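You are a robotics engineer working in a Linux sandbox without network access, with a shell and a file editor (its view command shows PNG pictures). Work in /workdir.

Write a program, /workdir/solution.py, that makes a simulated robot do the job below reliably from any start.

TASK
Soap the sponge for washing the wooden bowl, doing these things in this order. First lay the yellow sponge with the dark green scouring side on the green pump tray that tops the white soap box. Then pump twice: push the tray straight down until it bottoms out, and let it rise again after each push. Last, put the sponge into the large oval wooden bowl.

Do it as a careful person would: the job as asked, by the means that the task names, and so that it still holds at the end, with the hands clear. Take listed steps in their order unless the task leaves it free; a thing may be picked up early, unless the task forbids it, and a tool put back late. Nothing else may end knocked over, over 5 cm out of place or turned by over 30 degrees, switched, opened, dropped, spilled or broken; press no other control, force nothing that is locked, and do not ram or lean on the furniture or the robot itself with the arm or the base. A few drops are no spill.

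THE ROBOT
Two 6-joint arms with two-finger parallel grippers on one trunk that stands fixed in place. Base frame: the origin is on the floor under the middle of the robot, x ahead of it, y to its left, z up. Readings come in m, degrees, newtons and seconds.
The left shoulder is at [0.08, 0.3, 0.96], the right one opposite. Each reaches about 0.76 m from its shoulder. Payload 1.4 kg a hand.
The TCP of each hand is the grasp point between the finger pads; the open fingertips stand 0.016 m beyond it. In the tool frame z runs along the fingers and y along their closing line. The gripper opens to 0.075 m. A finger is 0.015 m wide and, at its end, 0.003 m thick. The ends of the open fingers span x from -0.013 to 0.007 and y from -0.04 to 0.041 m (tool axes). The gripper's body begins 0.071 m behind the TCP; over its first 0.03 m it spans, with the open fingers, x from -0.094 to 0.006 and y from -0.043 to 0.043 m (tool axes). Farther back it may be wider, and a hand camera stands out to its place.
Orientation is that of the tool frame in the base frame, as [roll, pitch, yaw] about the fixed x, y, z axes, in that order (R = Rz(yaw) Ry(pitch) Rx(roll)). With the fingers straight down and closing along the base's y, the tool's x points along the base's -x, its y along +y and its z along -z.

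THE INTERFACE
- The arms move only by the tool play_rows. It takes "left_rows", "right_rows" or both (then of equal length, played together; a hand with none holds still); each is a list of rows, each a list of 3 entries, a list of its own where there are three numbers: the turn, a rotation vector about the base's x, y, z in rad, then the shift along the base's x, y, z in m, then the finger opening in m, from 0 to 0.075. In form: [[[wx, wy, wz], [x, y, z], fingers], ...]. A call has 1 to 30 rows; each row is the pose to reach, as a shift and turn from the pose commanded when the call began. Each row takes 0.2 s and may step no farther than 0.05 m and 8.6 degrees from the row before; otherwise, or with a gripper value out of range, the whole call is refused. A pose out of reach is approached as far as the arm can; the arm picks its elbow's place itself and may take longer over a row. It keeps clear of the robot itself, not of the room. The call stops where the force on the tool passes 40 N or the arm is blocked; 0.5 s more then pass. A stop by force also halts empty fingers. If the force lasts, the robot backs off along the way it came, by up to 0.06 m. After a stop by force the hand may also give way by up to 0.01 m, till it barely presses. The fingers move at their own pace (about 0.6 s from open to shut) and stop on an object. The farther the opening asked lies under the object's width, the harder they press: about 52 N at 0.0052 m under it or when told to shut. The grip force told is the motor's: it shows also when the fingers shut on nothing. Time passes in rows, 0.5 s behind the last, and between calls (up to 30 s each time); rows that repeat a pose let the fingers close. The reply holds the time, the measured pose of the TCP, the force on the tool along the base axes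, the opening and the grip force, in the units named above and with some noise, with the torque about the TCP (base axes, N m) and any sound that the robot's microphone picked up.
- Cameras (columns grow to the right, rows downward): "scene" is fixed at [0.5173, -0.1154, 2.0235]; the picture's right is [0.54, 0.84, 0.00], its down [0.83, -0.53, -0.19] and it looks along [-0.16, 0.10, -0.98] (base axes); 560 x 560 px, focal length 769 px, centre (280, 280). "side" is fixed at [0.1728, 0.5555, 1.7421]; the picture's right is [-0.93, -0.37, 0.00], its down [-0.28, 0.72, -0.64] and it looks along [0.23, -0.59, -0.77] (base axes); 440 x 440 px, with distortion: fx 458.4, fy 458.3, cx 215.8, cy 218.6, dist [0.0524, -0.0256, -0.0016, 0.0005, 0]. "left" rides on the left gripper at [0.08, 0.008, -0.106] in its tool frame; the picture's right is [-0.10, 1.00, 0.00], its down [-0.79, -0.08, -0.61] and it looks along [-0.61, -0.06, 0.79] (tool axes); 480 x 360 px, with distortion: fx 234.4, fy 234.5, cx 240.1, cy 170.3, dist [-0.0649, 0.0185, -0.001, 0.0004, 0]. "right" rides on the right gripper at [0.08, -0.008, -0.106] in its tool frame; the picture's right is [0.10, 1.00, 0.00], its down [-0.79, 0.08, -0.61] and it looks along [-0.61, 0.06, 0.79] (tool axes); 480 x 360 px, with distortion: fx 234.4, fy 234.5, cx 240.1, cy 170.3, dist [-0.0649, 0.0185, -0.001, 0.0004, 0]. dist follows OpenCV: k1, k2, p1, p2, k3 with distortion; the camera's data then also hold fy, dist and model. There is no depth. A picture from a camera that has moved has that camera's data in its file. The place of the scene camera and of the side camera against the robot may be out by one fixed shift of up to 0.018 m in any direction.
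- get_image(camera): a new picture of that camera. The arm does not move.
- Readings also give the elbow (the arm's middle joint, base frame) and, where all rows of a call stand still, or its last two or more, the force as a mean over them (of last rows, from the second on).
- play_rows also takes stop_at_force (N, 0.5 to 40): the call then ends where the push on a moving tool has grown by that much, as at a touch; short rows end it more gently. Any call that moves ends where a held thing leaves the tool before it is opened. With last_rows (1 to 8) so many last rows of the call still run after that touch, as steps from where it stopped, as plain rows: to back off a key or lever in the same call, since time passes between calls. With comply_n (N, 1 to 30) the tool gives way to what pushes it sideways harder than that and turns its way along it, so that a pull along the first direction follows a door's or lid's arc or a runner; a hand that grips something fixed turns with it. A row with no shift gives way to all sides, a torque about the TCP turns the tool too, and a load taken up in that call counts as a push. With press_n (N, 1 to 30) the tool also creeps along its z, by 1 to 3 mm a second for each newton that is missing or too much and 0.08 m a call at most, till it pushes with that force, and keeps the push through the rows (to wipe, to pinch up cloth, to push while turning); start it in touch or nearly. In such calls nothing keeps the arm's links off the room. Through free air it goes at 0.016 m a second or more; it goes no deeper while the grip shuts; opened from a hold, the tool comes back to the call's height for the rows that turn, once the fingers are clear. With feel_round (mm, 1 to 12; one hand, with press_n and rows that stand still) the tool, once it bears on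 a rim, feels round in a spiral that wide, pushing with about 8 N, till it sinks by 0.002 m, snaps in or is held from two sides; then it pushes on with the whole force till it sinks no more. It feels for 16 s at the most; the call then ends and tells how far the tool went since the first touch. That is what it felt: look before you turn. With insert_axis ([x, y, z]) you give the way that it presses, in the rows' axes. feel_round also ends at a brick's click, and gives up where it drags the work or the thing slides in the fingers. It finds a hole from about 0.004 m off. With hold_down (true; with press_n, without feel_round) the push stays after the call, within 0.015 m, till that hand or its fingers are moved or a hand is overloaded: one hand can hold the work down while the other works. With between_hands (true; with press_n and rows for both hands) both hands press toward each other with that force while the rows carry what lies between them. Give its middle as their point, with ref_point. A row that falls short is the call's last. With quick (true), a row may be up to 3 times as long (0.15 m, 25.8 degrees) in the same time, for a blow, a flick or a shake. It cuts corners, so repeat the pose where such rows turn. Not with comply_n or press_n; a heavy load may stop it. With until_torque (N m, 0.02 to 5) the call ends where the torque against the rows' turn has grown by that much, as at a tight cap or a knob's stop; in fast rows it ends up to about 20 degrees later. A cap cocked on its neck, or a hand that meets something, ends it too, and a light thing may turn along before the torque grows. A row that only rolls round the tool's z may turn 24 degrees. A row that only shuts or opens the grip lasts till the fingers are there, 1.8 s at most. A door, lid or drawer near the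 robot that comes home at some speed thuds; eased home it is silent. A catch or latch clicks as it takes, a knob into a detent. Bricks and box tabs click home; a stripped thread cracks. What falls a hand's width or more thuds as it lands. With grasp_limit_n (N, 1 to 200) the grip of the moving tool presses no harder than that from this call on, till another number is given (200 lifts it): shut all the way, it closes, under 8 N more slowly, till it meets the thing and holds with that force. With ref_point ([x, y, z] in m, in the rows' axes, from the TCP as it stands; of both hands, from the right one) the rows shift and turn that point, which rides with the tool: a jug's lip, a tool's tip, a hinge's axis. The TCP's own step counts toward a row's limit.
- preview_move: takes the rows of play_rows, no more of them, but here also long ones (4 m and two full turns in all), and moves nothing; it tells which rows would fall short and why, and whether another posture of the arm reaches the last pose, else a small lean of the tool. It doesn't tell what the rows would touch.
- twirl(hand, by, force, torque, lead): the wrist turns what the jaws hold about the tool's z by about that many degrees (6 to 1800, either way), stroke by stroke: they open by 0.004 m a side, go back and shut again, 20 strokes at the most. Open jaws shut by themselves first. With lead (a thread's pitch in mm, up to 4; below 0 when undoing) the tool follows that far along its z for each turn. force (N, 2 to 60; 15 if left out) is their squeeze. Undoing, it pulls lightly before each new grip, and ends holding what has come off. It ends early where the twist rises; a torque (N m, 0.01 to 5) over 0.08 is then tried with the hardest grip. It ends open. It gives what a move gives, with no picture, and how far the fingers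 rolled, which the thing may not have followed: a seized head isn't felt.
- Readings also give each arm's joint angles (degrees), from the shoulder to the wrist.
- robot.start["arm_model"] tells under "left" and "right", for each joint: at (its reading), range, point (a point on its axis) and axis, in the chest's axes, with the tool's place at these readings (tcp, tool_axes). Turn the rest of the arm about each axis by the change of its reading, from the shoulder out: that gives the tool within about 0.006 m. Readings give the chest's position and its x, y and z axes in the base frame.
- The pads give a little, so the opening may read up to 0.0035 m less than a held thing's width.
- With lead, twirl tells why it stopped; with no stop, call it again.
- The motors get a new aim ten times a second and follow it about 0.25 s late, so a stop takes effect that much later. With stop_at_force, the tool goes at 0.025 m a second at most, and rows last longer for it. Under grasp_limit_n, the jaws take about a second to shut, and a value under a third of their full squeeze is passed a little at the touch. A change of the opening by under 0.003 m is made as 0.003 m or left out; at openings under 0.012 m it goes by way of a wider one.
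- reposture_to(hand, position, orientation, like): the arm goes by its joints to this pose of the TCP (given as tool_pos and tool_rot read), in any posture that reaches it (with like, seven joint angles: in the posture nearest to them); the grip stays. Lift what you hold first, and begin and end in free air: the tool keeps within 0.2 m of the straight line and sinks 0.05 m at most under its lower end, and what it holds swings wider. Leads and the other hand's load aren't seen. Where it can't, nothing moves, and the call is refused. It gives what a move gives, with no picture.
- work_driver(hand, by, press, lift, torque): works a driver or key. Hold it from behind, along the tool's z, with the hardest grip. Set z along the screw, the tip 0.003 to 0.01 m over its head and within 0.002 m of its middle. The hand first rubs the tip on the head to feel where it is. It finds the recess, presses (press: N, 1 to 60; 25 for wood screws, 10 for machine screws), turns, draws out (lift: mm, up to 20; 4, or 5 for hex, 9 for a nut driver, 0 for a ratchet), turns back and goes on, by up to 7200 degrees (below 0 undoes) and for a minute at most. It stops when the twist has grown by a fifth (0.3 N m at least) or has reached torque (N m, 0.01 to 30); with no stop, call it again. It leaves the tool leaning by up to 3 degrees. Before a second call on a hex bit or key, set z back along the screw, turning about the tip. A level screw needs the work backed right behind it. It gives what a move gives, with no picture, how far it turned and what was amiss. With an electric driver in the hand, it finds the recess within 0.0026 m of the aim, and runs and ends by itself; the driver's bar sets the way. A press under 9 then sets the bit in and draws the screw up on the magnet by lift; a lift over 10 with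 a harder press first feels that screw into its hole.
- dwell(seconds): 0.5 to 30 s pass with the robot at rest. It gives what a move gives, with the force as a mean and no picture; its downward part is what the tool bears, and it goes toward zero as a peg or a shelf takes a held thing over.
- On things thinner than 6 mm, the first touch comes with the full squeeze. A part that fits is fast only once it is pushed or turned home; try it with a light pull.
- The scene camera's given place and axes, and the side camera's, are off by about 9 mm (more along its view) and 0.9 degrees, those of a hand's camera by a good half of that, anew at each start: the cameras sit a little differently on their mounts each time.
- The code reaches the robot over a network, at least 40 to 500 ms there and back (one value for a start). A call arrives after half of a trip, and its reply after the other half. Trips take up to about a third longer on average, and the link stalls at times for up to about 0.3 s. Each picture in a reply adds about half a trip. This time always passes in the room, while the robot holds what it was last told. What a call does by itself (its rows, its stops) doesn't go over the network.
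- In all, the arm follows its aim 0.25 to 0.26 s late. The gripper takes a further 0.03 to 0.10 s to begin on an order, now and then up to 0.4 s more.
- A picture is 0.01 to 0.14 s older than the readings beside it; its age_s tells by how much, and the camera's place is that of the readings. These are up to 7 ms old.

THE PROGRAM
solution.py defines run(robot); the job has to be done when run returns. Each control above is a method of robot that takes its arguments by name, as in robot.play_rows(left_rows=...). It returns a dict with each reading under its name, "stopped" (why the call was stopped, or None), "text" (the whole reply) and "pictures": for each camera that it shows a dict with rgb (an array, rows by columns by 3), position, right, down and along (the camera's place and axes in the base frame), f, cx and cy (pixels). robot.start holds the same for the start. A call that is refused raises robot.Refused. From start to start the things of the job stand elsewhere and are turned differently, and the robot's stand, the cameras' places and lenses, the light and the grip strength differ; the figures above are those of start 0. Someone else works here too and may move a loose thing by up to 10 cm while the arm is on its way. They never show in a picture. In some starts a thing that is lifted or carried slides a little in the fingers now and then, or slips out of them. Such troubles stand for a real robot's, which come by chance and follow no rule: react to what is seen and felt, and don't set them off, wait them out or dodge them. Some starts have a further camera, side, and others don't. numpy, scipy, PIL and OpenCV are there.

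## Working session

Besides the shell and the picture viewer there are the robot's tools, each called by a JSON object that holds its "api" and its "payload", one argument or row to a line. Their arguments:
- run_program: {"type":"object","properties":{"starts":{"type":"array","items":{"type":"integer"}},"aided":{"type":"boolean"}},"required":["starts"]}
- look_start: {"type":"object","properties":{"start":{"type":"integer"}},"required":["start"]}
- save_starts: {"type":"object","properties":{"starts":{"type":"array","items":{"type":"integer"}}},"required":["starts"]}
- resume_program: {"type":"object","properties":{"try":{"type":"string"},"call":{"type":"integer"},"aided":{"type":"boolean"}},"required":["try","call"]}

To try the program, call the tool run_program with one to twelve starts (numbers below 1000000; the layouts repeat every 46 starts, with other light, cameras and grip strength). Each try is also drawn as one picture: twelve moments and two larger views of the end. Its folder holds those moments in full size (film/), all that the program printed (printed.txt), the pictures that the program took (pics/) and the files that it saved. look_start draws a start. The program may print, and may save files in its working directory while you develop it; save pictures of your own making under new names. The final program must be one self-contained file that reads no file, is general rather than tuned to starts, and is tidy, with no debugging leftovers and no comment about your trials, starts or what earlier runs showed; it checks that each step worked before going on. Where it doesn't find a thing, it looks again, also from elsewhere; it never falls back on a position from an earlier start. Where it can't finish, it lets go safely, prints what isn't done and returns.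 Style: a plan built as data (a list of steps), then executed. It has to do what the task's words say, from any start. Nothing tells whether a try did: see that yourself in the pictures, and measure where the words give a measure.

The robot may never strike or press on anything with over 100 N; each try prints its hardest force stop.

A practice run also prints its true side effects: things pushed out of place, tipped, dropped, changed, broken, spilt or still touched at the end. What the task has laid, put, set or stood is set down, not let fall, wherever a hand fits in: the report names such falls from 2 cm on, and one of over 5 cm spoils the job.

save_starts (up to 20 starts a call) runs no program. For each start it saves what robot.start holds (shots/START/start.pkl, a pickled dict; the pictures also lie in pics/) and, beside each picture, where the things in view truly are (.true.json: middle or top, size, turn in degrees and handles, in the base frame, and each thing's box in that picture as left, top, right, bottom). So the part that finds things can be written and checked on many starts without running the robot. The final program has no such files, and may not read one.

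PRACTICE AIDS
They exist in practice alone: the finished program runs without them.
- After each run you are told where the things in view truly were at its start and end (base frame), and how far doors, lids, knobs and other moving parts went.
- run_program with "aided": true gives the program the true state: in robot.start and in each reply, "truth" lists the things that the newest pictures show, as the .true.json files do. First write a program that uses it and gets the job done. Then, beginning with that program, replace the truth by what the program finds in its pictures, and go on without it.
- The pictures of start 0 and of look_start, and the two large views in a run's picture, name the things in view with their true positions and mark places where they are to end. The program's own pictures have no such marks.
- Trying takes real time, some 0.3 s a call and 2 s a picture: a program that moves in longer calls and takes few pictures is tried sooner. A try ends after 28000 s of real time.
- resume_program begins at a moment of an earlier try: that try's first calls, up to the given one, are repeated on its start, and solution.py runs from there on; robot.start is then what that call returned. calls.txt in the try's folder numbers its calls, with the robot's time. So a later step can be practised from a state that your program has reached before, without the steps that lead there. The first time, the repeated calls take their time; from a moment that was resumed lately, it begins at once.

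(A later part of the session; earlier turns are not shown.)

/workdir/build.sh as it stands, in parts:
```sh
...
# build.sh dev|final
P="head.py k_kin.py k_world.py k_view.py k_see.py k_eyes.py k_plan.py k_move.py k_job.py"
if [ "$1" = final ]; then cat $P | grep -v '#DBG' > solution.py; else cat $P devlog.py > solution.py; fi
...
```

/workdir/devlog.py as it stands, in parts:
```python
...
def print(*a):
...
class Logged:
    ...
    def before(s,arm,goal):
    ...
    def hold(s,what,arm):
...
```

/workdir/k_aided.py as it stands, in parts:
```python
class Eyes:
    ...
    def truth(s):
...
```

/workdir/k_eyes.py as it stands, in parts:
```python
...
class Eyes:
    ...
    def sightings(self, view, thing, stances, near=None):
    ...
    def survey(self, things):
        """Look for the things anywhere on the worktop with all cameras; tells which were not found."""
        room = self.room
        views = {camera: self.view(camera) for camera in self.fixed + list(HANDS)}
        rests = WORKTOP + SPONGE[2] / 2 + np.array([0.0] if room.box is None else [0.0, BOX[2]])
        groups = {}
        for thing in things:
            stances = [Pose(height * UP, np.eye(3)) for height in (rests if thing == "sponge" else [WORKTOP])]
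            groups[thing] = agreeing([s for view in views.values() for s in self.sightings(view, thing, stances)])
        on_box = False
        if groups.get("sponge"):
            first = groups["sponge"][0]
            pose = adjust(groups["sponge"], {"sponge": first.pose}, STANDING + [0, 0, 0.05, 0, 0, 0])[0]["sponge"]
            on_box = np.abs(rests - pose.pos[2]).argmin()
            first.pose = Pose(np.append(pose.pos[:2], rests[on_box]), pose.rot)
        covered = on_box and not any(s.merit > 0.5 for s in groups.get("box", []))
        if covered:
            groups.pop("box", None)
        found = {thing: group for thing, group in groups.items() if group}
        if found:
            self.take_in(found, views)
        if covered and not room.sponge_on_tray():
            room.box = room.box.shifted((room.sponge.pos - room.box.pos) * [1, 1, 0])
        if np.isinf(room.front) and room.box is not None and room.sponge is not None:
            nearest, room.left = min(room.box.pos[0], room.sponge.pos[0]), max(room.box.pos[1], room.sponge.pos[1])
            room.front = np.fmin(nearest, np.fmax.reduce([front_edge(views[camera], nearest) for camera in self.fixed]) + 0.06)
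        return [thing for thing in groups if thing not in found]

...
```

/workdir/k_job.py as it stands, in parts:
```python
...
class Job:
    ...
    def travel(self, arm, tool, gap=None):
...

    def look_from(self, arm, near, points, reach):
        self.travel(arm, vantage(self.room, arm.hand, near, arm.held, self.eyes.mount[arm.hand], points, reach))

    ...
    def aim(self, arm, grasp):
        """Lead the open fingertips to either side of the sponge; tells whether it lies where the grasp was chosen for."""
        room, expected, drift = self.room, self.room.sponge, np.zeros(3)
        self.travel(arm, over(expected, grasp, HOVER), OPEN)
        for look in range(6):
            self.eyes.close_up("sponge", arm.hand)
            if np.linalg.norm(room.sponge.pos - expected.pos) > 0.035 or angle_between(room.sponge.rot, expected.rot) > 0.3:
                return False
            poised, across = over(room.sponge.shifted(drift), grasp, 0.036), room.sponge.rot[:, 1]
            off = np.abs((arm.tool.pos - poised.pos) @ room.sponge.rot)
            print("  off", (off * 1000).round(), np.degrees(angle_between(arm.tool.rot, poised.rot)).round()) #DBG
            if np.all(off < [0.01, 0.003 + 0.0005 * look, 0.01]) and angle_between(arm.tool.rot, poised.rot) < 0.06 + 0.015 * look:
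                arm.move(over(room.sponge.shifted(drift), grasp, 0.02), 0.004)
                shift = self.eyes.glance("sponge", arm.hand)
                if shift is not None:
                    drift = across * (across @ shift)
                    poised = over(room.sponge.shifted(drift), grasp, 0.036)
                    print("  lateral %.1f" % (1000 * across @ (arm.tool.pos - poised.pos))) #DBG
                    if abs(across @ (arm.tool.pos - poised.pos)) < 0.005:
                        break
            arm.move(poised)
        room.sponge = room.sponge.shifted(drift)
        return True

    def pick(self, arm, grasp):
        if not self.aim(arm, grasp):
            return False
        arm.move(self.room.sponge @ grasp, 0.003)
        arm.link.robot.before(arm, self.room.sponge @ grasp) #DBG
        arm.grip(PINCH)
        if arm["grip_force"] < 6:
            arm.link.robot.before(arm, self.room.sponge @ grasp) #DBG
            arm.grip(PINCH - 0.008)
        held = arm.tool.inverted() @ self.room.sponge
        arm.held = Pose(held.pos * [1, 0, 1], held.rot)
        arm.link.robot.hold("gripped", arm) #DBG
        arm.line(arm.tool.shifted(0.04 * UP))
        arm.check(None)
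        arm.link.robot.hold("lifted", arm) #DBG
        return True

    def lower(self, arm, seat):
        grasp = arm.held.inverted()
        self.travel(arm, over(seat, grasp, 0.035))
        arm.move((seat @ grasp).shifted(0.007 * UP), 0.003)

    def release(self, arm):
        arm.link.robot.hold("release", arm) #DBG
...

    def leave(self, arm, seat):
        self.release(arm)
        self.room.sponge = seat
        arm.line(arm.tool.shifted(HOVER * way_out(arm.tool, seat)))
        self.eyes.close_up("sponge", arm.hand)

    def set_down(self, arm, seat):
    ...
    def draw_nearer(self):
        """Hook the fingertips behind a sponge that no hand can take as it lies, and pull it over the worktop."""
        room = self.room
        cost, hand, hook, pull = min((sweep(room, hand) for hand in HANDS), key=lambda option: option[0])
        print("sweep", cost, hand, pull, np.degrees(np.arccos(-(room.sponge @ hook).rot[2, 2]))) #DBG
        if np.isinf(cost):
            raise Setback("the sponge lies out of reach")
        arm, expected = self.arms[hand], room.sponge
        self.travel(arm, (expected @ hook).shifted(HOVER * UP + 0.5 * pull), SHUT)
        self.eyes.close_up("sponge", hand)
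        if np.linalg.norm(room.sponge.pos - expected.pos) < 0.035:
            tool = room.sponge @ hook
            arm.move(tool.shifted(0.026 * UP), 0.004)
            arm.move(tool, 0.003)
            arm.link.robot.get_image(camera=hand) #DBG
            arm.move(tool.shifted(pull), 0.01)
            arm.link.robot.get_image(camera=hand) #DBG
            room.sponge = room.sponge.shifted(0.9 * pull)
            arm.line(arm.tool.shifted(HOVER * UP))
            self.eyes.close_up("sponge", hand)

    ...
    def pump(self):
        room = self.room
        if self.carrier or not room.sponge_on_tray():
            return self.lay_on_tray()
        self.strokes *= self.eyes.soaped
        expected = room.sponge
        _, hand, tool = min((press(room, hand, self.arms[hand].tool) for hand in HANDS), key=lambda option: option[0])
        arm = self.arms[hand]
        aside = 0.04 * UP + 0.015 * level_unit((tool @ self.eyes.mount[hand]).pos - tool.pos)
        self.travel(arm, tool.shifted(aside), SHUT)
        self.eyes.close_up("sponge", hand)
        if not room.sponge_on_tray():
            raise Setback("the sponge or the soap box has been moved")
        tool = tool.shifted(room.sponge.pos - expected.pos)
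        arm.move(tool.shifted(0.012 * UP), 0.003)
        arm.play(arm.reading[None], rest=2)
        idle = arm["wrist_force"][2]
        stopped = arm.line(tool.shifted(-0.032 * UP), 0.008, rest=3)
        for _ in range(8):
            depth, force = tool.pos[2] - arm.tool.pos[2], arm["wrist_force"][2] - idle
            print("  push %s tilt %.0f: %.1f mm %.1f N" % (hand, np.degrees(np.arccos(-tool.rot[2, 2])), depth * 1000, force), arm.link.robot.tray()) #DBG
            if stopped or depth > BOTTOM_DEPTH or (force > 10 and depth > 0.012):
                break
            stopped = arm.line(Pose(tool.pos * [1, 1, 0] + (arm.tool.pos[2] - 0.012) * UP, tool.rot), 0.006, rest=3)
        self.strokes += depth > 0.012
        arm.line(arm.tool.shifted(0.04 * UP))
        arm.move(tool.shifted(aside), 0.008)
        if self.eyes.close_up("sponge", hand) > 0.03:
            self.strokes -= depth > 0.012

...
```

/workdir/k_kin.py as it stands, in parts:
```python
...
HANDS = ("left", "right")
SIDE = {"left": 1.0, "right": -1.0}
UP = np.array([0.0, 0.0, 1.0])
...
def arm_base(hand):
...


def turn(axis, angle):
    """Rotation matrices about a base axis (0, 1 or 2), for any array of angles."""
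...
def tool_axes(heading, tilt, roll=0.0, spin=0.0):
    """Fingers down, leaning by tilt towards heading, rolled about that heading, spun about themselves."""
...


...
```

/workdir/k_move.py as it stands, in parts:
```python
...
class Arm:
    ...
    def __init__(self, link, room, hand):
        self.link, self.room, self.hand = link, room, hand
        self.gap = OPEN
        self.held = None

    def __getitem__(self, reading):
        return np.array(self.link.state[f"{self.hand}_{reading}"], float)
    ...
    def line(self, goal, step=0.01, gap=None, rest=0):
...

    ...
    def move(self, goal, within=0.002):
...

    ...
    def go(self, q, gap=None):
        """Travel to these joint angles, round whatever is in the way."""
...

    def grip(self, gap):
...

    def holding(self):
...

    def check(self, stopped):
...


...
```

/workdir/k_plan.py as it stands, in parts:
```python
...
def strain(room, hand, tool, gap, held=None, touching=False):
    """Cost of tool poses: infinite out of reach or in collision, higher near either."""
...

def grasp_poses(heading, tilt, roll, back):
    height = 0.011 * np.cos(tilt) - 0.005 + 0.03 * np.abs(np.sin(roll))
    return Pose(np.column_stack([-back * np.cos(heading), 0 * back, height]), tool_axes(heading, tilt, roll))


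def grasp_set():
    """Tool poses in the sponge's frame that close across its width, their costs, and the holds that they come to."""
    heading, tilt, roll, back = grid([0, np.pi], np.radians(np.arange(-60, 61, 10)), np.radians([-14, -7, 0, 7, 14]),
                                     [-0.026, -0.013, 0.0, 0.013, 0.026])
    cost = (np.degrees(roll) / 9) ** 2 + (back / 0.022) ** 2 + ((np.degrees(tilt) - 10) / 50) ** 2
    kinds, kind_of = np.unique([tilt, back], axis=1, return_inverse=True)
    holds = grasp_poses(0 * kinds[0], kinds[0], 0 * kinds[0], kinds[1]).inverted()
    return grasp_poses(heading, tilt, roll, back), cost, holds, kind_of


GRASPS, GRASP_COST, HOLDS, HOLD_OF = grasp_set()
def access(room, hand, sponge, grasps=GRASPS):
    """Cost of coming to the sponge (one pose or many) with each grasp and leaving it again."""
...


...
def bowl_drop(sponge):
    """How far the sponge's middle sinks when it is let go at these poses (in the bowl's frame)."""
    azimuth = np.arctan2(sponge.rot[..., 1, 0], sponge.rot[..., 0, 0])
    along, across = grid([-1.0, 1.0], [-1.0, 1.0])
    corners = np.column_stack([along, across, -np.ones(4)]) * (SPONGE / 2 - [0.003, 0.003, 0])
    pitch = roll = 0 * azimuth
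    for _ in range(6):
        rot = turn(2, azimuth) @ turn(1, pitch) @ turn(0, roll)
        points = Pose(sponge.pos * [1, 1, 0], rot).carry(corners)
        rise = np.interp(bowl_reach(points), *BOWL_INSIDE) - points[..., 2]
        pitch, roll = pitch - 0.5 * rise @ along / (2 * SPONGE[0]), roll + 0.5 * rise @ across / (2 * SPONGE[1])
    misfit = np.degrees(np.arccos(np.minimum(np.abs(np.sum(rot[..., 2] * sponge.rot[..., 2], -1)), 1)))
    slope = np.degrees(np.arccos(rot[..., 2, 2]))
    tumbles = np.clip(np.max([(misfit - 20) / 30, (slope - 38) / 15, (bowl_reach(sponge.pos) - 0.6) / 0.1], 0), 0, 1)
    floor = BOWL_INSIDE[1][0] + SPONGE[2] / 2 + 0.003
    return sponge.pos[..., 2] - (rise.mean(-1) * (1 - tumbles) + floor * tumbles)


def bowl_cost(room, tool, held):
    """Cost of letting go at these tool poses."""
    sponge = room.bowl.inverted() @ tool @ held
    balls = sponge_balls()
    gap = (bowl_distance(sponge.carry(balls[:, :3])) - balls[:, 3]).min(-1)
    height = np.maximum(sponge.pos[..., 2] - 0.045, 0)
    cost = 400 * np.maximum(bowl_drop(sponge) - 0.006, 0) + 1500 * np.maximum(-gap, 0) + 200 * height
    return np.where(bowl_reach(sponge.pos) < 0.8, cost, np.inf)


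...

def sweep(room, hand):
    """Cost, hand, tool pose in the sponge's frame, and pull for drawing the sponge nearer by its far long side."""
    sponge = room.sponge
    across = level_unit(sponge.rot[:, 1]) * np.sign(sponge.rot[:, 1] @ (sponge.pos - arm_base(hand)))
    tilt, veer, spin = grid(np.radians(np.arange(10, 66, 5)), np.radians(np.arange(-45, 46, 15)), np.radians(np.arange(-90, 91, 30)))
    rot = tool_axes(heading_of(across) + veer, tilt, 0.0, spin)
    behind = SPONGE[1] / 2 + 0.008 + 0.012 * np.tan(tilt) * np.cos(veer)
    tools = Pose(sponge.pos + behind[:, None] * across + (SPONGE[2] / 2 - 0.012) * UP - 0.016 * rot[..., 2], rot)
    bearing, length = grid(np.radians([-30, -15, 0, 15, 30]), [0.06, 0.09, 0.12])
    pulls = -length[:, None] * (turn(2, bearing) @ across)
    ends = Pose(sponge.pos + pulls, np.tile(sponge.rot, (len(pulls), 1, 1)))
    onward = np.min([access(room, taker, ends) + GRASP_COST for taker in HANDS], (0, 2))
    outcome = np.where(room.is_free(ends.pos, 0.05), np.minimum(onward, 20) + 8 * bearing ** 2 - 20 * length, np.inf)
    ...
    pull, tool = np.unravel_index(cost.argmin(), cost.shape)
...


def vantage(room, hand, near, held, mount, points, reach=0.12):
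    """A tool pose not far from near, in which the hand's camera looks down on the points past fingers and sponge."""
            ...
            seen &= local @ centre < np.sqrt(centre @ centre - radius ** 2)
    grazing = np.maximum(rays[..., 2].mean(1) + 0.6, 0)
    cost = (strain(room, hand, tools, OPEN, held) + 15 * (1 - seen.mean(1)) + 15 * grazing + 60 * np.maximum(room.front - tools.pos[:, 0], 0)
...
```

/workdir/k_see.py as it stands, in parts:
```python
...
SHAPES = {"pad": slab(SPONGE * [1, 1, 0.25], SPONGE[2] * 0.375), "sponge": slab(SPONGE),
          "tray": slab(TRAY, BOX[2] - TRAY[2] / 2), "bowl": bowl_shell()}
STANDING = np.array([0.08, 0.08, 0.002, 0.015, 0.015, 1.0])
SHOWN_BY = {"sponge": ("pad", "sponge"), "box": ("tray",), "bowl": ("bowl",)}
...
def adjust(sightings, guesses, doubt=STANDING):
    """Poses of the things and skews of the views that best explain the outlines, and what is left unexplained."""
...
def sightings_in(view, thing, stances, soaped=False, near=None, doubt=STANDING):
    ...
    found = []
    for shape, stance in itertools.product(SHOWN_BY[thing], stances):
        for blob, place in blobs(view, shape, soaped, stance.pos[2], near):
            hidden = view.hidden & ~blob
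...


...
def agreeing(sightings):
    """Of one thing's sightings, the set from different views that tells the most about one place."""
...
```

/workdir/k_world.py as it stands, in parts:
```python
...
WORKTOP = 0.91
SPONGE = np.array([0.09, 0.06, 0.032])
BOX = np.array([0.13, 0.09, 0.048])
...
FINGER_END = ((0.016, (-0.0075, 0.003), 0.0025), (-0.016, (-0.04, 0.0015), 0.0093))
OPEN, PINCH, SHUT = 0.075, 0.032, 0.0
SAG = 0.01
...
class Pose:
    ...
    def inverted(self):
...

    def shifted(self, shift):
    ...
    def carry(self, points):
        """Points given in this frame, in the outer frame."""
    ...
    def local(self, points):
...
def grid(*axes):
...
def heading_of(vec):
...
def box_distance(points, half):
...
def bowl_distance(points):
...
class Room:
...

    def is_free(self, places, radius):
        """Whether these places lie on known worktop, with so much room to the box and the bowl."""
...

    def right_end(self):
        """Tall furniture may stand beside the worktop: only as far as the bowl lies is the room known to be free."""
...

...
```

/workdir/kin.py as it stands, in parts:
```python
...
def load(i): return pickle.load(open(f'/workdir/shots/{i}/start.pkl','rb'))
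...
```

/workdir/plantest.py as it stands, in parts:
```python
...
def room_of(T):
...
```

```bash
cd /workdir && cat > ed.py <<'E'
def sub(f,a,b):
    s=open(f).read();assert s.count(a)==1,(f,a,s.count(a));open(f,'w').write(s.replace(a,b))
def between(f,a,b,new):
    s=open(f).read();i=s.index(a);j=s.index(b,i) if b else len(s);open(f,'w').write(s[:i]+new+s[j:])
E
python - <<'E'
from ed import *
between('k_plan.py','def grasp_poses','def grasp_set','''def grasp_poses(heading, tilt, roll, back):
    """The fingertips reach equally deep at any tilt, and are centred at any roll."""
    rot = tool_axes(heading, tilt, roll)
    height = 0.011 * np.cos(tilt) - 0.005 + 0.03 * np.abs(np.sin(roll))
    return Pose(np.column_stack([-back * np.cos(heading), -0.014 * rot[:, 1, 2], height]), rot)


''')
sub('k_plan.py','[-14, -7, 0, 7, 14]','[-12, -6, 0, 6, 12]')
sub('k_plan.py','(np.degrees(roll) / 9) ** 2','(np.degrees(roll) / 6) ** 2')
sub('k_plan.py','''    cost = 400 * np.maximum(bowl_drop(sponge) - 0.006, 0) + 1500 * np.maximum(-gap, 0) + 200 * height
''','''    finger_under = tool.rot[..., 2, 1] ** 2
    cost = 400 * np.maximum(bowl_drop(sponge) - 0.006, 0) + 1500 * np.maximum(-gap, 0) + 200 * height + 6 * finger_under
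''')
between('k_plan.py','def sweep','def vantage','''def sweep(room, hand, quarter):
    """Cost, hand, tool pose in the sponge's frame, and pull for shifting the sponge by one of its four sides."""
    sponge = room.sponge
    side = turn(2, sponge.yaw + quarter * np.pi / 2)[:, 0]
    out, top = np.abs(np.array([side, UP]) @ sponge.rot) @ SPONGE / 2
    tilt, veer, spin = grid(np.radians(np.arange(10, 66, 5)), np.radians(np.arange(-45, 46, 15)), np.radians(np.arange(-90, 91, 30)))
    rot = tool_axes(heading_of(sponge.pos - arm_base(hand)) + veer, tilt, 0.0, spin)
    behind = out + 0.008 + 0.012 * np.maximum(rot[..., 2] @ side, 0) / np.cos(tilt)
    tools = Pose(sponge.pos + behind[:, None] * side + (top - 0.012) * UP - 0.016 * rot[..., 2], rot)
    bearing, length = grid(np.radians([-30, -15, 0, 15, 30]), [0.06, 0.09, 0.12])
    pulls = -length[:, None] * (turn(2, bearing) @ side)
    ends = Pose(sponge.pos + pulls, np.tile(turn(2, sponge.yaw), (len(pulls), 1, 1)))
    onward = np.min([access(room, taker, ends) + GRASP_COST for taker in HANDS], (0, 2))
    clear = room.is_free(ends.pos, 0.05) & (room.room_at(sponge.pos + pulls / 2) > 0.03)
    outcome = np.where(clear, np.minimum(onward, 20) + 8 * bearing ** 2 - 20 * length + 100 * out, np.inf)
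    way = np.array([sum(strain(room, hand, tools.shifted(share * pull), SHUT) for share in (0, 0.5, 1)) for pull in pulls])
    cost = way + outcome[:, None] + strain(room, hand, tools.shifted(0.026 * UP), SHUT) + veer ** 2 + 4 * tilt
    pull, tool = np.unravel_index(cost.argmin(), cost.shape)
    return cost.min(), hand, sponge.inverted() @ tools[tool], pulls[pull]


''')
sub('k_plan.py','points, reach=0.12):','points, reach, steep):')
sub('k_plan.py','rays[..., 2].mean(1) + 0.6','rays[..., 2].mean(1) + steep')
between('k_world.py','    def is_free','    def right_end','''    def room_at(self, places):
        """Distance of places on the worktop from the box and the bowl."""
        return np.minimum(box_distance(self.box.local(places), BOX * [0.5, 0.5, 1]), bowl_distance(self.bowl.local(places + 0.08 * UP)))

    def is_free(self, places, radius):
        """Whether these places lie on known worktop, with so much room round them."""
        x, y = places[:, 0], places[:, 1]
        return (x >= self.front) & (y <= self.left) & (y > self.right_end() + 0.1) & (self.room_at(places) > radius)

''')
sub('k_job.py','''    def look_from(self, arm, near, points, reach):
        self.travel(arm, vantage(self.room, arm.hand, near, arm.held, self.eyes.mount[arm.hand], points, reach))''','''    def look_from(self, arm, near, points, reach, steep=0.6):
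        self.travel(arm, vantage(self.room, arm.hand, near, arm.held, self.eyes.mount[arm.hand], points, reach, steep))''')
sub('k_job.py','(sweep(room, hand) for hand in HANDS)','(sweep(room, hand, quarter) for hand in HANDS for quarter in range(4))')
sub('k_job.py','< 0.005:\n                        break','< 0.003 + 0.0003 * look:\n                        break')
between('k_job.py','    def pick','    def lower','''    def pick(self, arm, grasp):
        """The sponge bulges when it is pinched, so it is lifted off before the full squeeze."""
        if not self.aim(arm, grasp):
            return False
        arm.move(self.room.sponge @ grasp, 0.003)
        arm.link.robot.before(arm, self.room.sponge @ grasp) #DBG
        arm.grip(TOUCH)
        held = arm.tool.inverted() @ self.room.sponge
        arm.link.robot.before(arm, self.room.sponge @ grasp) #DBG
        arm.line(arm.tool.shifted(0.014 * UP))
        arm.grip(PINCH)
        if arm.holding() and arm["grip_force"] < 6:
            arm.link.robot.before(arm, self.room.sponge @ grasp) #DBG
            arm.grip(PINCH - 0.008)
        arm.held = Pose(held.pos * [1, 0, 1], held.rot)
        arm.link.robot.hold("gripped", arm) #DBG
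        arm.check(None)
        arm.line(arm.tool.shifted(0.03 * UP))
        arm.check(None)
        arm.link.robot.hold("lifted", arm) #DBG
        return True

''')
sub('k_world.py','OPEN, PINCH, SHUT = 0.075, 0.032, 0.0','OPEN, TOUCH, PINCH, SHUT = 0.075, 0.046, 0.032, 0.0')
sub('k_move.py','''            self.held = None
            raise Setback''','''            self.held = None
            self.grip(OPEN)
            raise Setback''')
sub('k_job.py','''        self.release(arm)
        room.sponge = None
        arm.go(way_back)
        self.travel(arm, Pose(rim - 0.08 * out + 0.2 * UP, tool_axes(heading_of(out), np.radians(20))))
''','''        room.sponge = arm.tool @ arm.held
        self.release(arm)
        arm.line(arm.tool.shifted(-0.05 * arm.tool.rot[:, 2]))
        arm.go(way_back)
        sideways = Pose(rim + 0.05 * UP, tool_axes(heading_of(out), 1.0, 0.0, np.pi / 2 * SIDE[arm.hand]))
        self.look_from(arm, sideways, room.sponge.carry(SHAPES["sponge"][::20]), 0.08, steep=0.95)
''')
sub('k_job.py','for _ in range(6):\n            try','for _ in range(8):\n            try')
sub('k_see.py','''    for shape, stance in itertools.product(SHOWN_BY[thing], stances):
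''','''    for stance, shape in [(stance, shape) for stance in stances for shape in SHOWN_BY[thing][-1 if stance.rot[2, 2] < 0.5 else 0:]]:
''')
between('k_eyes.py','        rests = WORKTOP','        covered =','''        rests = WORKTOP + SPONGE[2] / 2 + np.array([0.0, BOX[2]])
        groups = {}
        for thing in things:
            stances = [Pose((rests[0] if thing == "sponge" else WORKTOP) * UP, np.eye(3))]
            if thing == "sponge" and room.sponge is not None:
                stances += [Pose(rests[1] * UP, np.eye(3)), Pose((WORKTOP + SPONGE[1] / 2) * UP, turn(0, np.pi / 2))]
            groups[thing] = agreeing([s for view in views.values() for s in self.sightings(view, thing, stances)])
        on_box = False
        if groups.get("sponge") and groups["sponge"][0].pose.rot[2, 2] > 0.5 and room.box is not None:
            first = groups["sponge"][0]
            pose = adjust(groups["sponge"], {"sponge": first.pose}, STANDING + [0, 0, 0.05, 0, 0, 0])[0]["sponge"]
            on_box = np.abs(rests - pose.pos[2]).argmin()
            first.pose = Pose(np.append(pose.pos[:2], rests[on_box]), pose.rot)
''')
E
./build.sh dev; cat > t.py <<'E'
exec(open('plantest.py').read().split("if __name__")[0])
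for i in (3,12,2):
    r=room_of(truth(i));t=time.time()
    print(i,[(round(c,1),h,p.round(2)) for c,h,_,p in sorted((sweep(r,h,q) for h in HANDS for q in range(4)),key=lambda o:o[0])[:3]],time.time()-t)
    for d in ([0,-0.08,0],[0,0.08,0],[0.1,0,0],[-0.1,0,0]):
        r.sponge=Pose(r.box.carry(np.array([d]))[0]+0.016*UP,r.box.rot if d[1] else turn(2,r.box.yaw+np.pi/2))
        print('   ',r.sponge.pos.round(2),min((access(r,h,r.sponge)+GRASP_COST).min() for h in HANDS).round(1),[(float(round(c,1)),h,p.round(2)) for c,h,_,p in sorted((sweep(r,h,q) for h in HANDS for q in range(4)),key=lambda o:o[0])[:1]])
E
OMP_NUM_THREADS=1 python t.py
```

```text
1476 solution.py
3 [(np.float64(4.4), 'left', array([-0.12,  0.02, -0.  ])), (np.float64(4.7), 'right', array([-0.12,  0.02, -0.  ])), (np.float64(6.6), 'left', array([-0.1 , -0.07, -0.  ]))] 2.1704792976379395
    [0.51 0.22 0.93] inf [(inf, 'left', array([ 0.06, -0.01, -0.  ]))]
    [0.56 0.07 0.93] inf [(5.4, 'left', array([-0.11, -0.04, -0.  ]))]
    [0.44 0.11 0.93] inf [(3.0, 'left', array([ 0.04, -0.11, -0.  ]))]
    [0.63 0.18 0.93] inf [(26.6, 'left', array([ 0.03, -0.05, -0.  ]))]
12 [(np.float64(3.7), 'left', array([-0.12, -0.03, -0.  ])), (np.float64(3.7), 'right', array([-0.12, -0.03, -0.  ])), (np.float64(11.3), 'right', array([-0.04,  0.04, -0.  ]))] 1.857910394668579
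    [0.47 0.14 0.93] inf [(3.5, 'left', array([-0.  , -0.12, -0.  ]))]
    [0.63 0.17 0.93] inf [(27.4, 'left', array([ 0.04, -0.08, -0.  ]))]
    [0.57 0.06 0.93] inf [(5.9, 'right', array([-0.12, -0.03, -0.  ]))]
    [0.53 0.25 0.93] inf [(inf, 'left', array([-0.06,  0.02, -0.  ]))]
2 [(np.float64(3.5), 'left', array([-0.03, -0.12, -0.  ])), (np.float64(7.1), 'left', array([-0.09,  0.  , -0.  ])), (np.float64(11.5), 'right', array([-0.12, -0.03, -0.  ]))] 1.4001989364624023
    [0.5  0.13 0.93] inf [(4.5, 'left', array([-0.06, -0.07, -0.  ]))]
    [0.4  0.26 0.93] inf [(inf, 'left', array([-0.06, -0.01, -0.  ]))]
    [0.53 0.26 0.93] inf [(4.8, 'left', array([ 0.07, -0.1 , -0.  ]))]
    [0.37 0.14 0.93] inf [(2.8, 'left', array([ 0.07, -0.1 , -0.  ]))]
```

{"api": "run_program", "payload": {
  "starts": [27,7,9,10,11,13,14,15,16,17],
  "aided": true
}}

```text
start 27: the program ran to its end; ended at 217 s after 127 calls; force stops 0; side effects: none; picture: runs/014_start27/film.png
truly, at the start (base frame, m): sponge middle [0.504, -0.065, 0.926]; washing-up soap caddy middle [0.495, 0.133, 0.93], turned -177.0 degrees; soap caddy tray middle [0.495, 0.133, 0.954], slid to -0.0 (shut 0.0, open 0.008); wooden dough bowl middle [0.81, -0.177, 0.962], turned -100.0 degrees; linen top drawer middle [0.603, -0.106, 0.755], slid to 0.0 (shut 0.0, open 0.43); sink cupboard right door middle [0.409, 0.351, 0.512], turned to 0.0 degrees (shut 0.0, open 105.0)
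truly, at the end (base frame, m): sponge middle [0.766, -0.212, 0.969]; washing-up soap caddy middle [0.495, 0.133, 0.93], turned -177.0 degrees; soap caddy tray middle [0.495, 0.133, 0.954], slid to -0.0 (shut 0.0, open 0.008); wooden dough bowl middle [0.81, -0.177, 0.962], turned -100.0 degrees
truly, parts that move: soap caddy tray slides from 0 (shut) to 8 (open) mm: -0 at the start, -0 to 8 on the way, -0 at the end; linen top drawer slides from 0 (shut) to 430 (open) mm: 0 at the start, 0 to 0 on the way, 0 at the end; sink cupboard right door turns from 0 (shut) to 105 (open) degrees: 0 at the start, 0 to 0 on the way, 0 at the end; linen middle drawer slides from 0 (shut) to 430 (open) mm: 0 at the start, 0 to 0 on the way, 0 at the end; splashback socket switch turns from -7 (shut) to 7 (open) degrees: -7 at the start, -7 to -7 on the way, -7 at the end; second splashback socket switch turns from -7 (shut) to 7 (open) degrees: 7 at the start, 7 to 7 on the way, 7 at the end
Done: the sponge is soaped and lies in the bowl.
tray peaks [8.0, 8.0, 2.5]

start 7: the program ran to its end; ended at 200 s after 118 calls; force stops 0; side effects: none; picture: runs/014_start7/film.png
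truly, at the start (base frame, m): sponge middle [0.414, -0.064, 0.926]; washing-up soap caddy middle [0.459, 0.089, 0.93], turned 171.0 degrees; soap caddy tray middle [0.459, 0.089, 0.954], slid to -0.0 (shut 0.0, open 0.008); wooden dough bowl middle [0.786, -0.183, 0.962], turned -26.0 degrees; linen top drawer middle [0.603, -0.106, 0.755], slid to 0.0 (shut 0.0, open 0.43); sink cupboard right door middle [0.409, 0.351, 0.512], turned to 0.0 degrees (shut 0.0, open 105.0)
truly, at the end (base frame, m): sponge middle [0.727, -0.18, 0.97]; washing-up soap caddy middle [0.459, 0.089, 0.93], turned 171.0 degrees; soap caddy tray middle [0.459, 0.089, 0.954], slid to -0.0 (shut 0.0, open 0.008); wooden dough bowl middle [0.786, -0.183, 0.962], turned -27.0 degrees
truly, parts that move: soap caddy tray slides from 0 (shut) to 8 (open) mm: -0 at the start, -0 to 8 on the way, -0 at the end; linen top drawer slides from 0 (shut) to 430 (open) mm: 0 at the start, 0 to 0 on the way, 0 at the end; sink cupboard right door turns from 0 (shut) to 105 (open) degrees: 0 at the start, 0 to 0 on the way, 0 at the end; splashback socket switch turns from -7 (shut) to 7 (open) degrees: -7 at the start, -7 to -7 on the way, -7 at the end; second splashback socket switch turns from -7 (shut) to 7 (open) degrees: 7 at the start, 7 to 7 on the way, 7 at the end
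Done: the sponge is soaped and lies in the bowl.
tray peaks [8.0, 8.0, 2.5]

start 9: the program ran to its end; ended at 414 s after 222 calls; force stops 0; side effects: none; picture: runs/014_start9/film.png
truly, at the start (base frame, m): sponge middle [0.417, 0.016, 0.926]; washing-up soap caddy middle [0.386, 0.159, 0.93], turned 61.0 degrees; soap caddy tray middle [0.386, 0.159, 0.954], slid to -0.0 (shut 0.0, open 0.008); wooden dough bowl middle [0.608, -0.223, 0.962], turned 170.0 degrees; linen top drawer middle [0.553, -0.056, 0.755], slid to 0.0 (shut 0.0, open 0.43)
truly, at the end (base frame, m): sponge middle [0.658, -0.206, 0.951]; washing-up soap caddy middle [0.386, 0.159, 0.93], turned 60.0 degrees; soap caddy tray middle [0.386, 0.159, 0.954], slid to -0.0 (shut 0.0, open 0.008); wooden dough bowl middle [0.606, -0.224, 0.962], turned 170.0 degrees
truly, parts that move: soap caddy tray slides from 0 (shut) to 8 (open) mm: -0 at the start, -0 to 8 on the way, -0 at the end; linen top drawer slides from 0 (shut) to 430 (open) mm: 0 at the start, 0 to 0 on the way, 0 at the end; linen middle drawer slides from 0 (shut) to 430 (open) mm: 0 at the start, 0 to 0 on the way, 0 at the end; second splashback socket switch turns from -7 (shut) to 7 (open) degrees: 7 at the start, 7 to 7 on the way, 7 at the end; splashback socket switch turns from -7 (shut) to 7 (open) degrees: -7 at the start, -7 to -7 on the way, -7 at the end
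lay the sponge on the tray: the box is not to be seen where it was
put the sponge into the bowl: the sponge is not to be seen in the bowl
put the sponge into the bowl: the sponge is not to be seen where it was
put the sponge into the bowl: the sponge is not to be seen in the bowl
Done: the sponge is soaped and lies in the bowl.
tray peaks [2.6, 8.0, 8.0, 2.0]

start 10: the program ran to its end; ended at 273 s after 133 calls; force stops 0; side effects: none; picture: runs/014_start10/film.png
truly, at the start (base frame, m): sponge middle [0.517, -0.069, 0.926]; washing-up soap caddy middle [0.618, 0.08, 0.93], turned 171.0 degrees; soap caddy tray middle [0.618, 0.08, 0.954], slid to -0.0 (shut 0.0, open 0.008); wooden dough bowl middle [0.731, -0.236, 0.962], turned 88.0 degrees; linen top drawer middle [0.603, -0.106, 0.755], slid to 0.0 (shut 0.0, open 0.43); sink cupboard right door middle [0.409, 0.351, 0.512], turned to 0.0 degrees (shut 0.0, open 105.0)
truly, at the end (base frame, m): sponge middle [0.709, -0.236, 0.942]; washing-up soap caddy middle [0.618, 0.08, 0.93], turned 171.0 degrees; soap caddy tray middle [0.618, 0.08, 0.954], slid to -0.0 (shut 0.0, open 0.008); wooden dough bowl middle [0.728, -0.235, 0.962], turned 89.0 degrees
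truly, parts that move: soap caddy tray slides from 0 (shut) to 8 (open) mm: -0 at the start, -0 to 8 on the way, -0 at the end; linen top drawer slides from 0 (shut) to 430 (open) mm: 0 at the start, 0 to 0 on the way, 0 at the end; sink cupboard right door turns from 0 (shut) to 105 (open) degrees: 0 at the start, 0 to 0 on the way, 0 at the end; linen middle drawer slides from 0 (shut) to 430 (open) mm: 0 at the start, 0 to 0 on the way, 0 at the end; kitchen tap lever turns from 0 (shut) to 48 (open) degrees: -0 at the start, -0 to -0 on the way, -0 at the end; splashback socket switch turns from -7 (shut) to 7 (open) degrees: -7 at the start, -7 to -7 on the way, -7 at the end; second splashback socket switch turns from -7 (shut) to 7 (open) degrees: 7 at the start, 7 to 7 on the way, 7 at the end
Done: the sponge is soaped and lies in the bowl.
tray peaks [8.0, 8.0, 2.3]

start 11: the program ran to its end; ended at 262 s after 137 calls; force stops 0; side effects: none; picture: runs/014_start11/film.png
truly, at the start (base frame, m): sponge middle [0.449, 0.004, 0.926]; washing-up soap caddy middle [0.614, 0.227, 0.932], turned 9.0 degrees; soap caddy tray middle [0.614, 0.227, 0.956], slid to -0.0 (shut 0.0, open 0.008); wooden dough bowl middle [0.74, -0.166, 0.962], turned 168.0 degrees; sink cupboard right door middle [0.409, 0.401, 0.512], turned to 0.0 degrees (shut 0.0, open 105.0); linen top drawer middle [0.603, -0.056, 0.755], slid to 0.0 (shut 0.0, open 0.43)
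truly, at the end (base frame, m): sponge middle [0.669, -0.153, 0.949]; washing-up soap caddy middle [0.614, 0.227, 0.932], turned 9.0 degrees; soap caddy tray middle [0.614, 0.227, 0.955], slid to -0.0 (shut 0.0, open 0.008); wooden dough bowl middle [0.737, -0.165, 0.962], turned 169.0 degrees
truly, parts that move: soap caddy tray slides from 0 (shut) to 8 (open) mm: -0 at the start, -0 to 8 on the way, -0 at the end; sink cupboard right door turns from 0 (shut) to 105 (open) degrees: 0 at the start, 0 to 0 on the way, 0 at the end; linen top drawer slides from 0 (shut) to 430 (open) mm: 0 at the start, 0 to 0 on the way, 0 at the end; kitchen tap lever turns from 0 (shut) to 48 (open) degrees: -0 at the start, -0 to -0 on the way, -0 at the end; linen middle drawer slides from 0 (shut) to 430 (open) mm: 0 at the start, 0 to 0 on the way, 0 at the end; second splashback socket switch turns from -7 (shut) to 7 (open) degrees: 7 at the start, 7 to 7 on the way, 7 at the end; splashback socket switch turns from -7 (shut) to 7 (open) degrees: -7 at the start, -7 to -7 on the way, -7 at the end
Done: the sponge is soaped and lies in the bowl.
tray peaks [1.9, 8.0, 8.0, 2.1]

start 13: the program ran to its end; ended at 276 s after 139 calls; force stops 0; side effects: none; picture: runs/014_start13/film.png
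truly, at the start (base frame, m): sponge middle [0.579, 0.028, 0.926]; washing-up soap caddy middle [0.56, 0.201, 0.93], turned 13.0 degrees; soap caddy tray middle [0.56, 0.201, 0.954], slid to -0.0 (shut 0.0, open 0.008); wooden dough bowl middle [0.732, -0.227, 0.962], turned 176.0 degrees; linen top drawer middle [0.553, -0.056, 0.755], slid to 0.0 (shut 0.0, open 0.43)
truly, at the end (base frame, m): sponge middle [0.671, -0.198, 0.952]; washing-up soap caddy middle [0.56, 0.201, 0.93], turned 13.0 degrees; soap caddy tray middle [0.56, 0.201, 0.954], slid to -0.0 (shut 0.0, open 0.008); wooden dough bowl middle [0.719, -0.226, 0.962], turned -180.0 degrees
truly, parts that move: soap caddy tray slides from 0 (shut) to 8 (open) mm: -0 at the start, -0 to 8 on the way, -0 at the end; linen top drawer slides from 0 (shut) to 430 (open) mm: 0 at the start, 0 to 0 on the way, 0 at the end; splashback socket switch turns from -7 (shut) to 7 (open) degrees: -7 at the start, -7 to -7 on the way, -7 at the end; second splashback socket switch turns from -7 (shut) to 7 (open) degrees: 7 at the start, 7 to 7 on the way, 7 at the end; kitchen tap lever turns from 0 (shut) to 48 (open) degrees: -0 at the start, -0 to -0 on the way, -0 at the end; linen middle drawer slides from 0 (shut) to 430 (open) mm: 0 at the start, 0 to 0 on the way, 0 at the end
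Done: the sponge is soaped and lies in the bowl.
tray peaks [8.0, 8.0, 2.4]

start 14: the program ran to its end; ended at 217 s after 103 calls; force stops 0; side effects: none; picture: runs/014_start14/film.png
truly, at the start (base frame, m): sponge middle [0.467, -0.037, 0.926]; washing-up soap caddy middle [0.542, 0.137, 0.93], turned 46.0 degrees; soap caddy tray middle [0.542, 0.137, 0.954], slid to -0.0 (shut 0.0, open 0.008); wooden dough bowl middle [0.72, -0.164, 0.962], turned -8.0 degrees; linen top drawer middle [0.603, -0.106, 0.755], slid to 0.0 (shut 0.0, open 0.43); sink cupboard right door middle [0.409, 0.351, 0.512], turned to 0.0 degrees (shut 0.0, open 105.0)
truly, at the end (base frame, m): sponge middle [0.643, -0.123, 0.965]; washing-up soap caddy middle [0.542, 0.137, 0.93], turned 46.0 degrees; soap caddy tray middle [0.542, 0.137, 0.954], slid to -0.0 (shut 0.0, open 0.008); wooden dough bowl middle [0.7, -0.165, 0.962], turned -4.0 degrees
truly, parts that move: soap caddy tray slides from 0 (shut) to 8 (open) mm: -0 at the start, -0 to 8 on the way, -0 at the end; linen top drawer slides from 0 (shut) to 430 (open) mm: 0 at the start, 0 to 0 on the way, 0 at the end; sink cupboard right door turns from 0 (shut) to 105 (open) degrees: 0 at the start, 0 to 0 on the way, 0 at the end; kitchen tap lever turns from 0 (shut) to 48 (open) degrees: -0 at the start, -0 to -0 on the way, -0 at the end; splashback socket switch turns from -7 (shut) to 7 (open) degrees: -7 at the start, -7 to -7 on the way, -7 at the end; second splashback socket switch turns from -7 (shut) to 7 (open) degrees: 7 at the start, 7 to 7 on the way, 7 at the end
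Done: the sponge is soaped and lies in the bowl.
tray peaks [8.0, 8.0]

start 15: the program ran to its end; ended at 190 s after 105 calls; force stops 0; side effects: sponge was let fall 2 cm into its place; picture: runs/014_start15/film.png
truly, at the start (base frame, m): sponge middle [0.423, -0.058, 0.926]; washing-up soap caddy middle [0.479, 0.114, 0.93], turned -56.0 degrees; soap caddy tray middle [0.479, 0.114, 0.954], slid to -0.0 (shut 0.0, open 0.008); wooden dough bowl middle [0.786, -0.262, 0.962], turned 162.0 degrees; linen top drawer middle [0.603, -0.106, 0.755], slid to 0.0 (shut 0.0, open 0.43); sink cupboard right door middle [0.409, 0.351, 0.512], turned to 0.0 degrees (shut 0.0, open 105.0)
truly, at the end (base frame, m): sponge middle [0.712, -0.235, 0.95]; washing-up soap caddy middle [0.498, 0.046, 0.93], turned -55.0 degrees; soap caddy tray middle [0.498, 0.046, 0.954], slid to -0.0 (shut 0.0, open 0.008); wooden dough bowl middle [0.782, -0.264, 0.962], turned 158.0 degrees
truly, parts that move: soap caddy tray slides from 0 (shut) to 8 (open) mm: -0 at the start, -0 to 8 on the way, -0 at the end; linen top drawer slides from 0 (shut) to 430 (open) mm: 0 at the start, 0 to 0 on the way, 0 at the end; sink cupboard right door turns from 0 (shut) to 105 (open) degrees: 0 at the start, 0 to 0 on the way, 0 at the end; second splashback socket switch turns from -7 (shut) to 7 (open) degrees: 7 at the start, 7 to 7 on the way, 7 at the end; splashback socket switch turns from -7 (shut) to 7 (open) degrees: -7 at the start, -7 to -7 on the way, -7 at the end
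Done: the sponge is soaped and lies in the bowl.
tray peaks [8.0, 8.0, 2.5]

start 16: the program ran to its end; ended at 296 s after 153 calls; force stops 0; side effects: sponge was let fall 5 cm into its place; picture: runs/014_start16/film.png
truly, at the start (base frame, m): sponge middle [0.507, -0.066, 0.926]; washing-up soap caddy middle [0.536, 0.13, 0.93], turned 162.0 degrees; soap caddy tray middle [0.536, 0.13, 0.954], slid to -0.0 (shut 0.0, open 0.008); wooden dough bowl middle [0.801, -0.225, 0.962], turned -29.0 degrees; linen top drawer middle [0.703, -0.106, 0.755], slid to 0.0 (shut 0.0, open 0.43); sink cupboard right door middle [0.509, 0.351, 0.512], turned to 0.0 degrees (shut 0.0, open 105.0)
truly, at the end (base frame, m): sponge middle [0.785, -0.199, 0.938]; washing-up soap caddy middle [0.536, 0.13, 0.93], turned 162.0 degrees; soap caddy tray middle [0.536, 0.13, 0.954], slid to -0.0 (shut 0.0, open 0.008); wooden dough bowl middle [0.8, -0.223, 0.962], turned -26.0 degrees
truly, parts that move: soap caddy tray slides from 0 (shut) to 8 (open) mm: -0 at the start, -0 to 8 on the way, -0 at the end; linen top drawer slides from 0 (shut) to 430 (open) mm: 0 at the start, 0 to 0 on the way, 0 at the end; sink cupboard right door turns from 0 (shut) to 105 (open) degrees: 0 at the start, 0 to 0 on the way, 0 at the end; second splashback socket switch turns from -7 (shut) to 7 (open) degrees: 7 at the start, 7 to 7 on the way, 7 at the end; splashback socket switch turns from -7 (shut) to 7 (open) degrees: -7 at the start, -7 to -7 on the way, -7 at the end
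Done: the sponge is soaped and lies in the bowl.
tray peaks [8.0, 8.0, 3.0]

start 17: the program ran to its end; ended at 165 s after 97 calls; force stops 0; side effects: none; picture: runs/014_start17/film.png
truly, at the start (base frame, m): sponge middle [0.436, -0.111, 0.926]; washing-up soap caddy middle [0.451, 0.042, 0.93], turned 169.0 degrees; soap caddy tray middle [0.451, 0.042, 0.954], slid to -0.0 (shut 0.0, open 0.008); wooden dough bowl middle [0.702, -0.3, 0.962], turned 162.0 degrees; linen top drawer middle [0.603, -0.156, 0.755], slid to 0.0 (shut 0.0, open 0.43); sink cupboard right door middle [0.409, 0.301, 0.512], turned to 0.0 degrees (shut 0.0, open 105.0)
truly, at the end (base frame, m): sponge middle [0.636, -0.301, 0.952]; washing-up soap caddy middle [0.451, 0.042, 0.93], turned 169.0 degrees; soap caddy tray middle [0.451, 0.042, 0.954], slid to -0.0 (shut 0.0, open 0.008); wooden dough bowl middle [0.702, -0.3, 0.962], turned 162.0 degrees
truly, parts that move: soap caddy tray slides from 0 (shut) to 8 (open) mm: -0 at the start, -0 to 8 on the way, -0 at the end; linen top drawer slides from 0 (shut) to 430 (open) mm: 0 at the start, 0 to 0 on the way, 0 at the end; sink cupboard right door turns from 0 (shut) to 105 (open) degrees: 0 at the start, 0 to 0 on the way, 0 at the end; second splashback socket switch turns from -7 (shut) to 7 (open) degrees: 7 at the start, 7 to 7 on the way, 7 at the end; splashback socket switch turns from -7 (shut) to 7 (open) degrees: -7 at the start, -7 to -7 on the way, -7 at the end
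Done: the sponge is soaped and lies in the bowl.
tray peaks [1.6, 8.0, 8.0, 2.5]
```

```bash
cd /workdir && cat > tail.py <<'E'
import pickle,sys,numpy as np
np.set_printoptions(precision=3,suppress=True,linewidth=220)
# bowl and sponge from the last bowl plan on
for d in sys.argv[1:]:
    L=pickle.load(open('runs/'+d+'/log.pkl','rb'));tr=open('runs/'+d+'/trace.txt').read().split('\n')
    k=max(i for i,l in enumerate(tr) if l.startswith('bowl ['));print('--',d,[l for l in tr[:k] if l.startswith('fetch')][-1],tr[k],*[l for l in tr[k:] if 'release' in l or 'in bowl' in l])
    i0=int([l for l in tr[:k] if 'saw bowl' in l][-1].split()[0]);T={};last=None
    for i,(n,kw,r) in enumerate(L):
        for t in r.get('truth',[]): T[t['name']]=t
        if i>i0 and n=='play_rows':
            h='left' if 'left_rows' in kw else 'right';cur=(T['sponge']['centre'],T['wooden dough bowl']['centre'][:2],T['wooden dough bowl']['yaw'])
            if cur!=last: print('  ',i,len(kw[h+'_rows']),np.array(r[h+'_tool_pos']),'g',r[h+'_finger_gap'],*cur,'top',T['sponge']['top_z'])
            last=cur
E
python tail.py 014_start16 014_start15 014_start14 014_start13 014_start10 014_start11
```

```text
-- 014_start16 fetch right 19.1 40.0 -0.026 relay right 27.2 bowl [14.9] drop 26 [ 9. 47. 52. 23.  1.  1.]   175 release r g10.0 32mm true-believed [ 2 -2  0] top 49 at [ 0.715 -0.201  0.983]   in bowl right 51.6
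   170 28 [ 0.698 -0.201  1.022] g 0.0325 [0.713, -0.198, 0.998] [0.801, -0.225] -29.0 top 1.047
   171 4 [ 0.701 -0.202  1.006] g 0.0325 [0.715, -0.201, 0.983] [0.801, -0.225] -29.0 top 1.032
   176 5 [ 0.7   -0.203  1.005] g 0.075 [0.787, -0.201, 0.938] [0.801, -0.225] -29.0 top 0.954
   177 6 [ 0.664 -0.21   1.02 ] g 0.075 [0.785, -0.199, 0.938] [0.8, -0.223] -26.0 top 0.954
-- 014_start15 fetch right 20.9 60.0 0.013 relay left 23.4 bowl [14.6] drop 24 [ 6. 56. 34. 34. -1. -2.]   120 release r g12.3 31mm true-believed [ 5  2 -9] top 21 at [ 0.71  -0.234  0.977]   in bowl right 72.8
   113 29 [ 0.717 -0.231  0.999] g 0.0309 [0.71, -0.231, 0.978] [0.786, -0.262] 162.0 top 0.999
   114 1 [ 0.717 -0.232  0.99 ] g 0.0309 [0.71, -0.232, 0.969] [0.786, -0.262] 162.0 top 0.991
   115 2 [ 0.717 -0.233  0.988] g 0.0309 [0.71, -0.234, 0.966] [0.786, -0.262] 162.0 top 0.988
   116 2 [ 0.717 -0.233  0.999] g 0.0309 [0.71, -0.234, 0.977] [0.786, -0.262] 162.0 top 0.998
   121 5 [ 0.717 -0.236  1.002] g 0.075 [0.712, -0.235, 0.95] [0.782, -0.264] 157.0 top 0.979
   122 5 [ 0.675 -0.241  1.028] g 0.075 [0.712, -0.235, 0.95] [0.782, -0.264] 158.0 top 0.979
-- 014_start14 fetch right 11.7 60.0 -0.026 relay left 20.0 bowl [4.6] drop 1 [14. 55. 36. 47. -0. 45.]   118 release r g9.8 30mm true-believed [ 0 -5  1] top 35 at [ 0.676 -0.114  0.958]   in bowl right 72.7
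   112 30 [ 0.659 -0.097  1.016] g 0.0304 [0.686, -0.099, 1.01] [0.72, -0.164] -8.0 top 1.042
   113 6 [ 0.651 -0.116  0.979] g 0.0304 [0.677, -0.117, 0.969] [0.72, -0.164] -8.0 top 1.005
   114 3 [ 0.65  -0.113  0.967] g 0.0304 [0.676, -0.114, 0.958] [0.72, -0.164] -8.0 top 0.993
   119 5 [ 0.653 -0.113  0.97 ] g 0.075 [0.673, -0.117, 0.96] [0.719, -0.163] -7.0 top 0.998
   120 5 [ 0.623 -0.123  0.988] g 0.0748 [0.648, -0.122, 0.962] [0.7, -0.165] -4.0 top 1.002
   121 28 [ 0.453 -0.205  1.163] g 0.075 [0.643, -0.123, 0.965] [0.7, -0.165] -4.0 top 1.008
-- 014_start13 fetch right 6.3 40.0 0.013 relay right 13.4 bowl [4.] drop 5 [ 8. 55. 36. 49.  4. 53.]   159 release r g12.0 31mm true-believed [ 1 -1 -4] top 29 at [ 0.683 -0.194  0.953]   in bowl right 75.6
   152 30 [ 0.668 -0.186  0.98 ] g 0.0311 [0.681, -0.191, 0.963] [0.732, -0.227] 176.0 top 0.992
   153 3 [ 0.671 -0.187  0.973] g 0.0311 [0.684, -0.192, 0.956] [0.732, -0.227] 176.0 top 0.986
   154 1 [ 0.673 -0.188  0.966] g 0.0311 [0.686, -0.193, 0.951] [0.732, -0.227] 176.0 top 0.98
   155 2 [ 0.67  -0.188  0.97 ] g 0.0311 [0.683, -0.194, 0.953] [0.732, -0.227] 176.0 top 0.983
   160 5 [ 0.667 -0.188  0.969] g 0.075 [0.685, -0.196, 0.952] [0.731, -0.226] 177.0 top 0.983
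   161 6 [ 0.639 -0.187  0.996] g 0.075 [0.672, -0.198, 0.952] [0.719, -0.226] 180.0 top 0.982
   162 28 [ 0.467 -0.153  1.15 ] g 0.075 [0.671, -0.198, 0.952] [0.719, -0.226] -180.0 top 0.982
-- 014_start10 fetch right 9.7 40.0 0.013 relay right 17.0 bowl [6.6] drop 13 [ 6. 61. 30. 38.  3.  2.]   150 release r g8.0 33mm true-believed [ 5  3 -2] top 25 at [ 0.706 -0.235  0.956]   in bowl right 70.6
   145 22 [ 0.71  -0.234  0.979] g 0.0329 [0.703, -0.232, 0.968] [0.731, -0.236] 88.0 top 0.995
   146 4 [ 0.714 -0.236  0.964] g 0.0329 [0.706, -0.235, 0.956] [0.731, -0.236] 88.0 top 0.981
   151 5 [ 0.713 -0.236  0.958] g 0.0745 [0.711, -0.236, 0.942] [0.731, -0.236] 88.0 top 0.963
   152 6 [ 0.678 -0.242  0.979] g 0.0745 [0.709, -0.236, 0.942] [0.728, -0.235] 89.0 top 0.962
-- 014_start11 fetch right 14.3 30.0 -0.013 relay right 21.5 bowl [11.2] drop 22 [12. 55. 36. 40. -5. -7.]   155 release r g8.3 32mm true-believed [ 5  6 -6] top 26 at [ 0.676 -0.148  0.961]   in bowl right 81.2
   148 27 [ 0.68  -0.151  0.981] g 0.0319 [0.675, -0.147, 0.963] [0.74, -0.166] 168.0 top 0.99
   149 1 [ 0.681 -0.152  0.982] g 0.0319 [0.676, -0.148, 0.963] [0.74, -0.166] 168.0 top 0.99
   150 1 [ 0.68  -0.152  0.982] g 0.0319 [0.675, -0.149, 0.963] [0.74, -0.166] 168.0 top 0.99
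   151 1 [ 0.681 -0.152  0.977] g 0.0319 [0.676, -0.148, 0.96] [0.74, -0.166] 168.0 top 0.986
   156 5 [ 0.679 -0.154  0.97 ] g 0.075 [0.676, -0.149, 0.947] [0.74, -0.166] 168.0 top 0.972
   157 5 [ 0.642 -0.17   0.994] g 0.075 [0.669, -0.153, 0.949] [0.737, -0.165] 169.0 top 0.976
```

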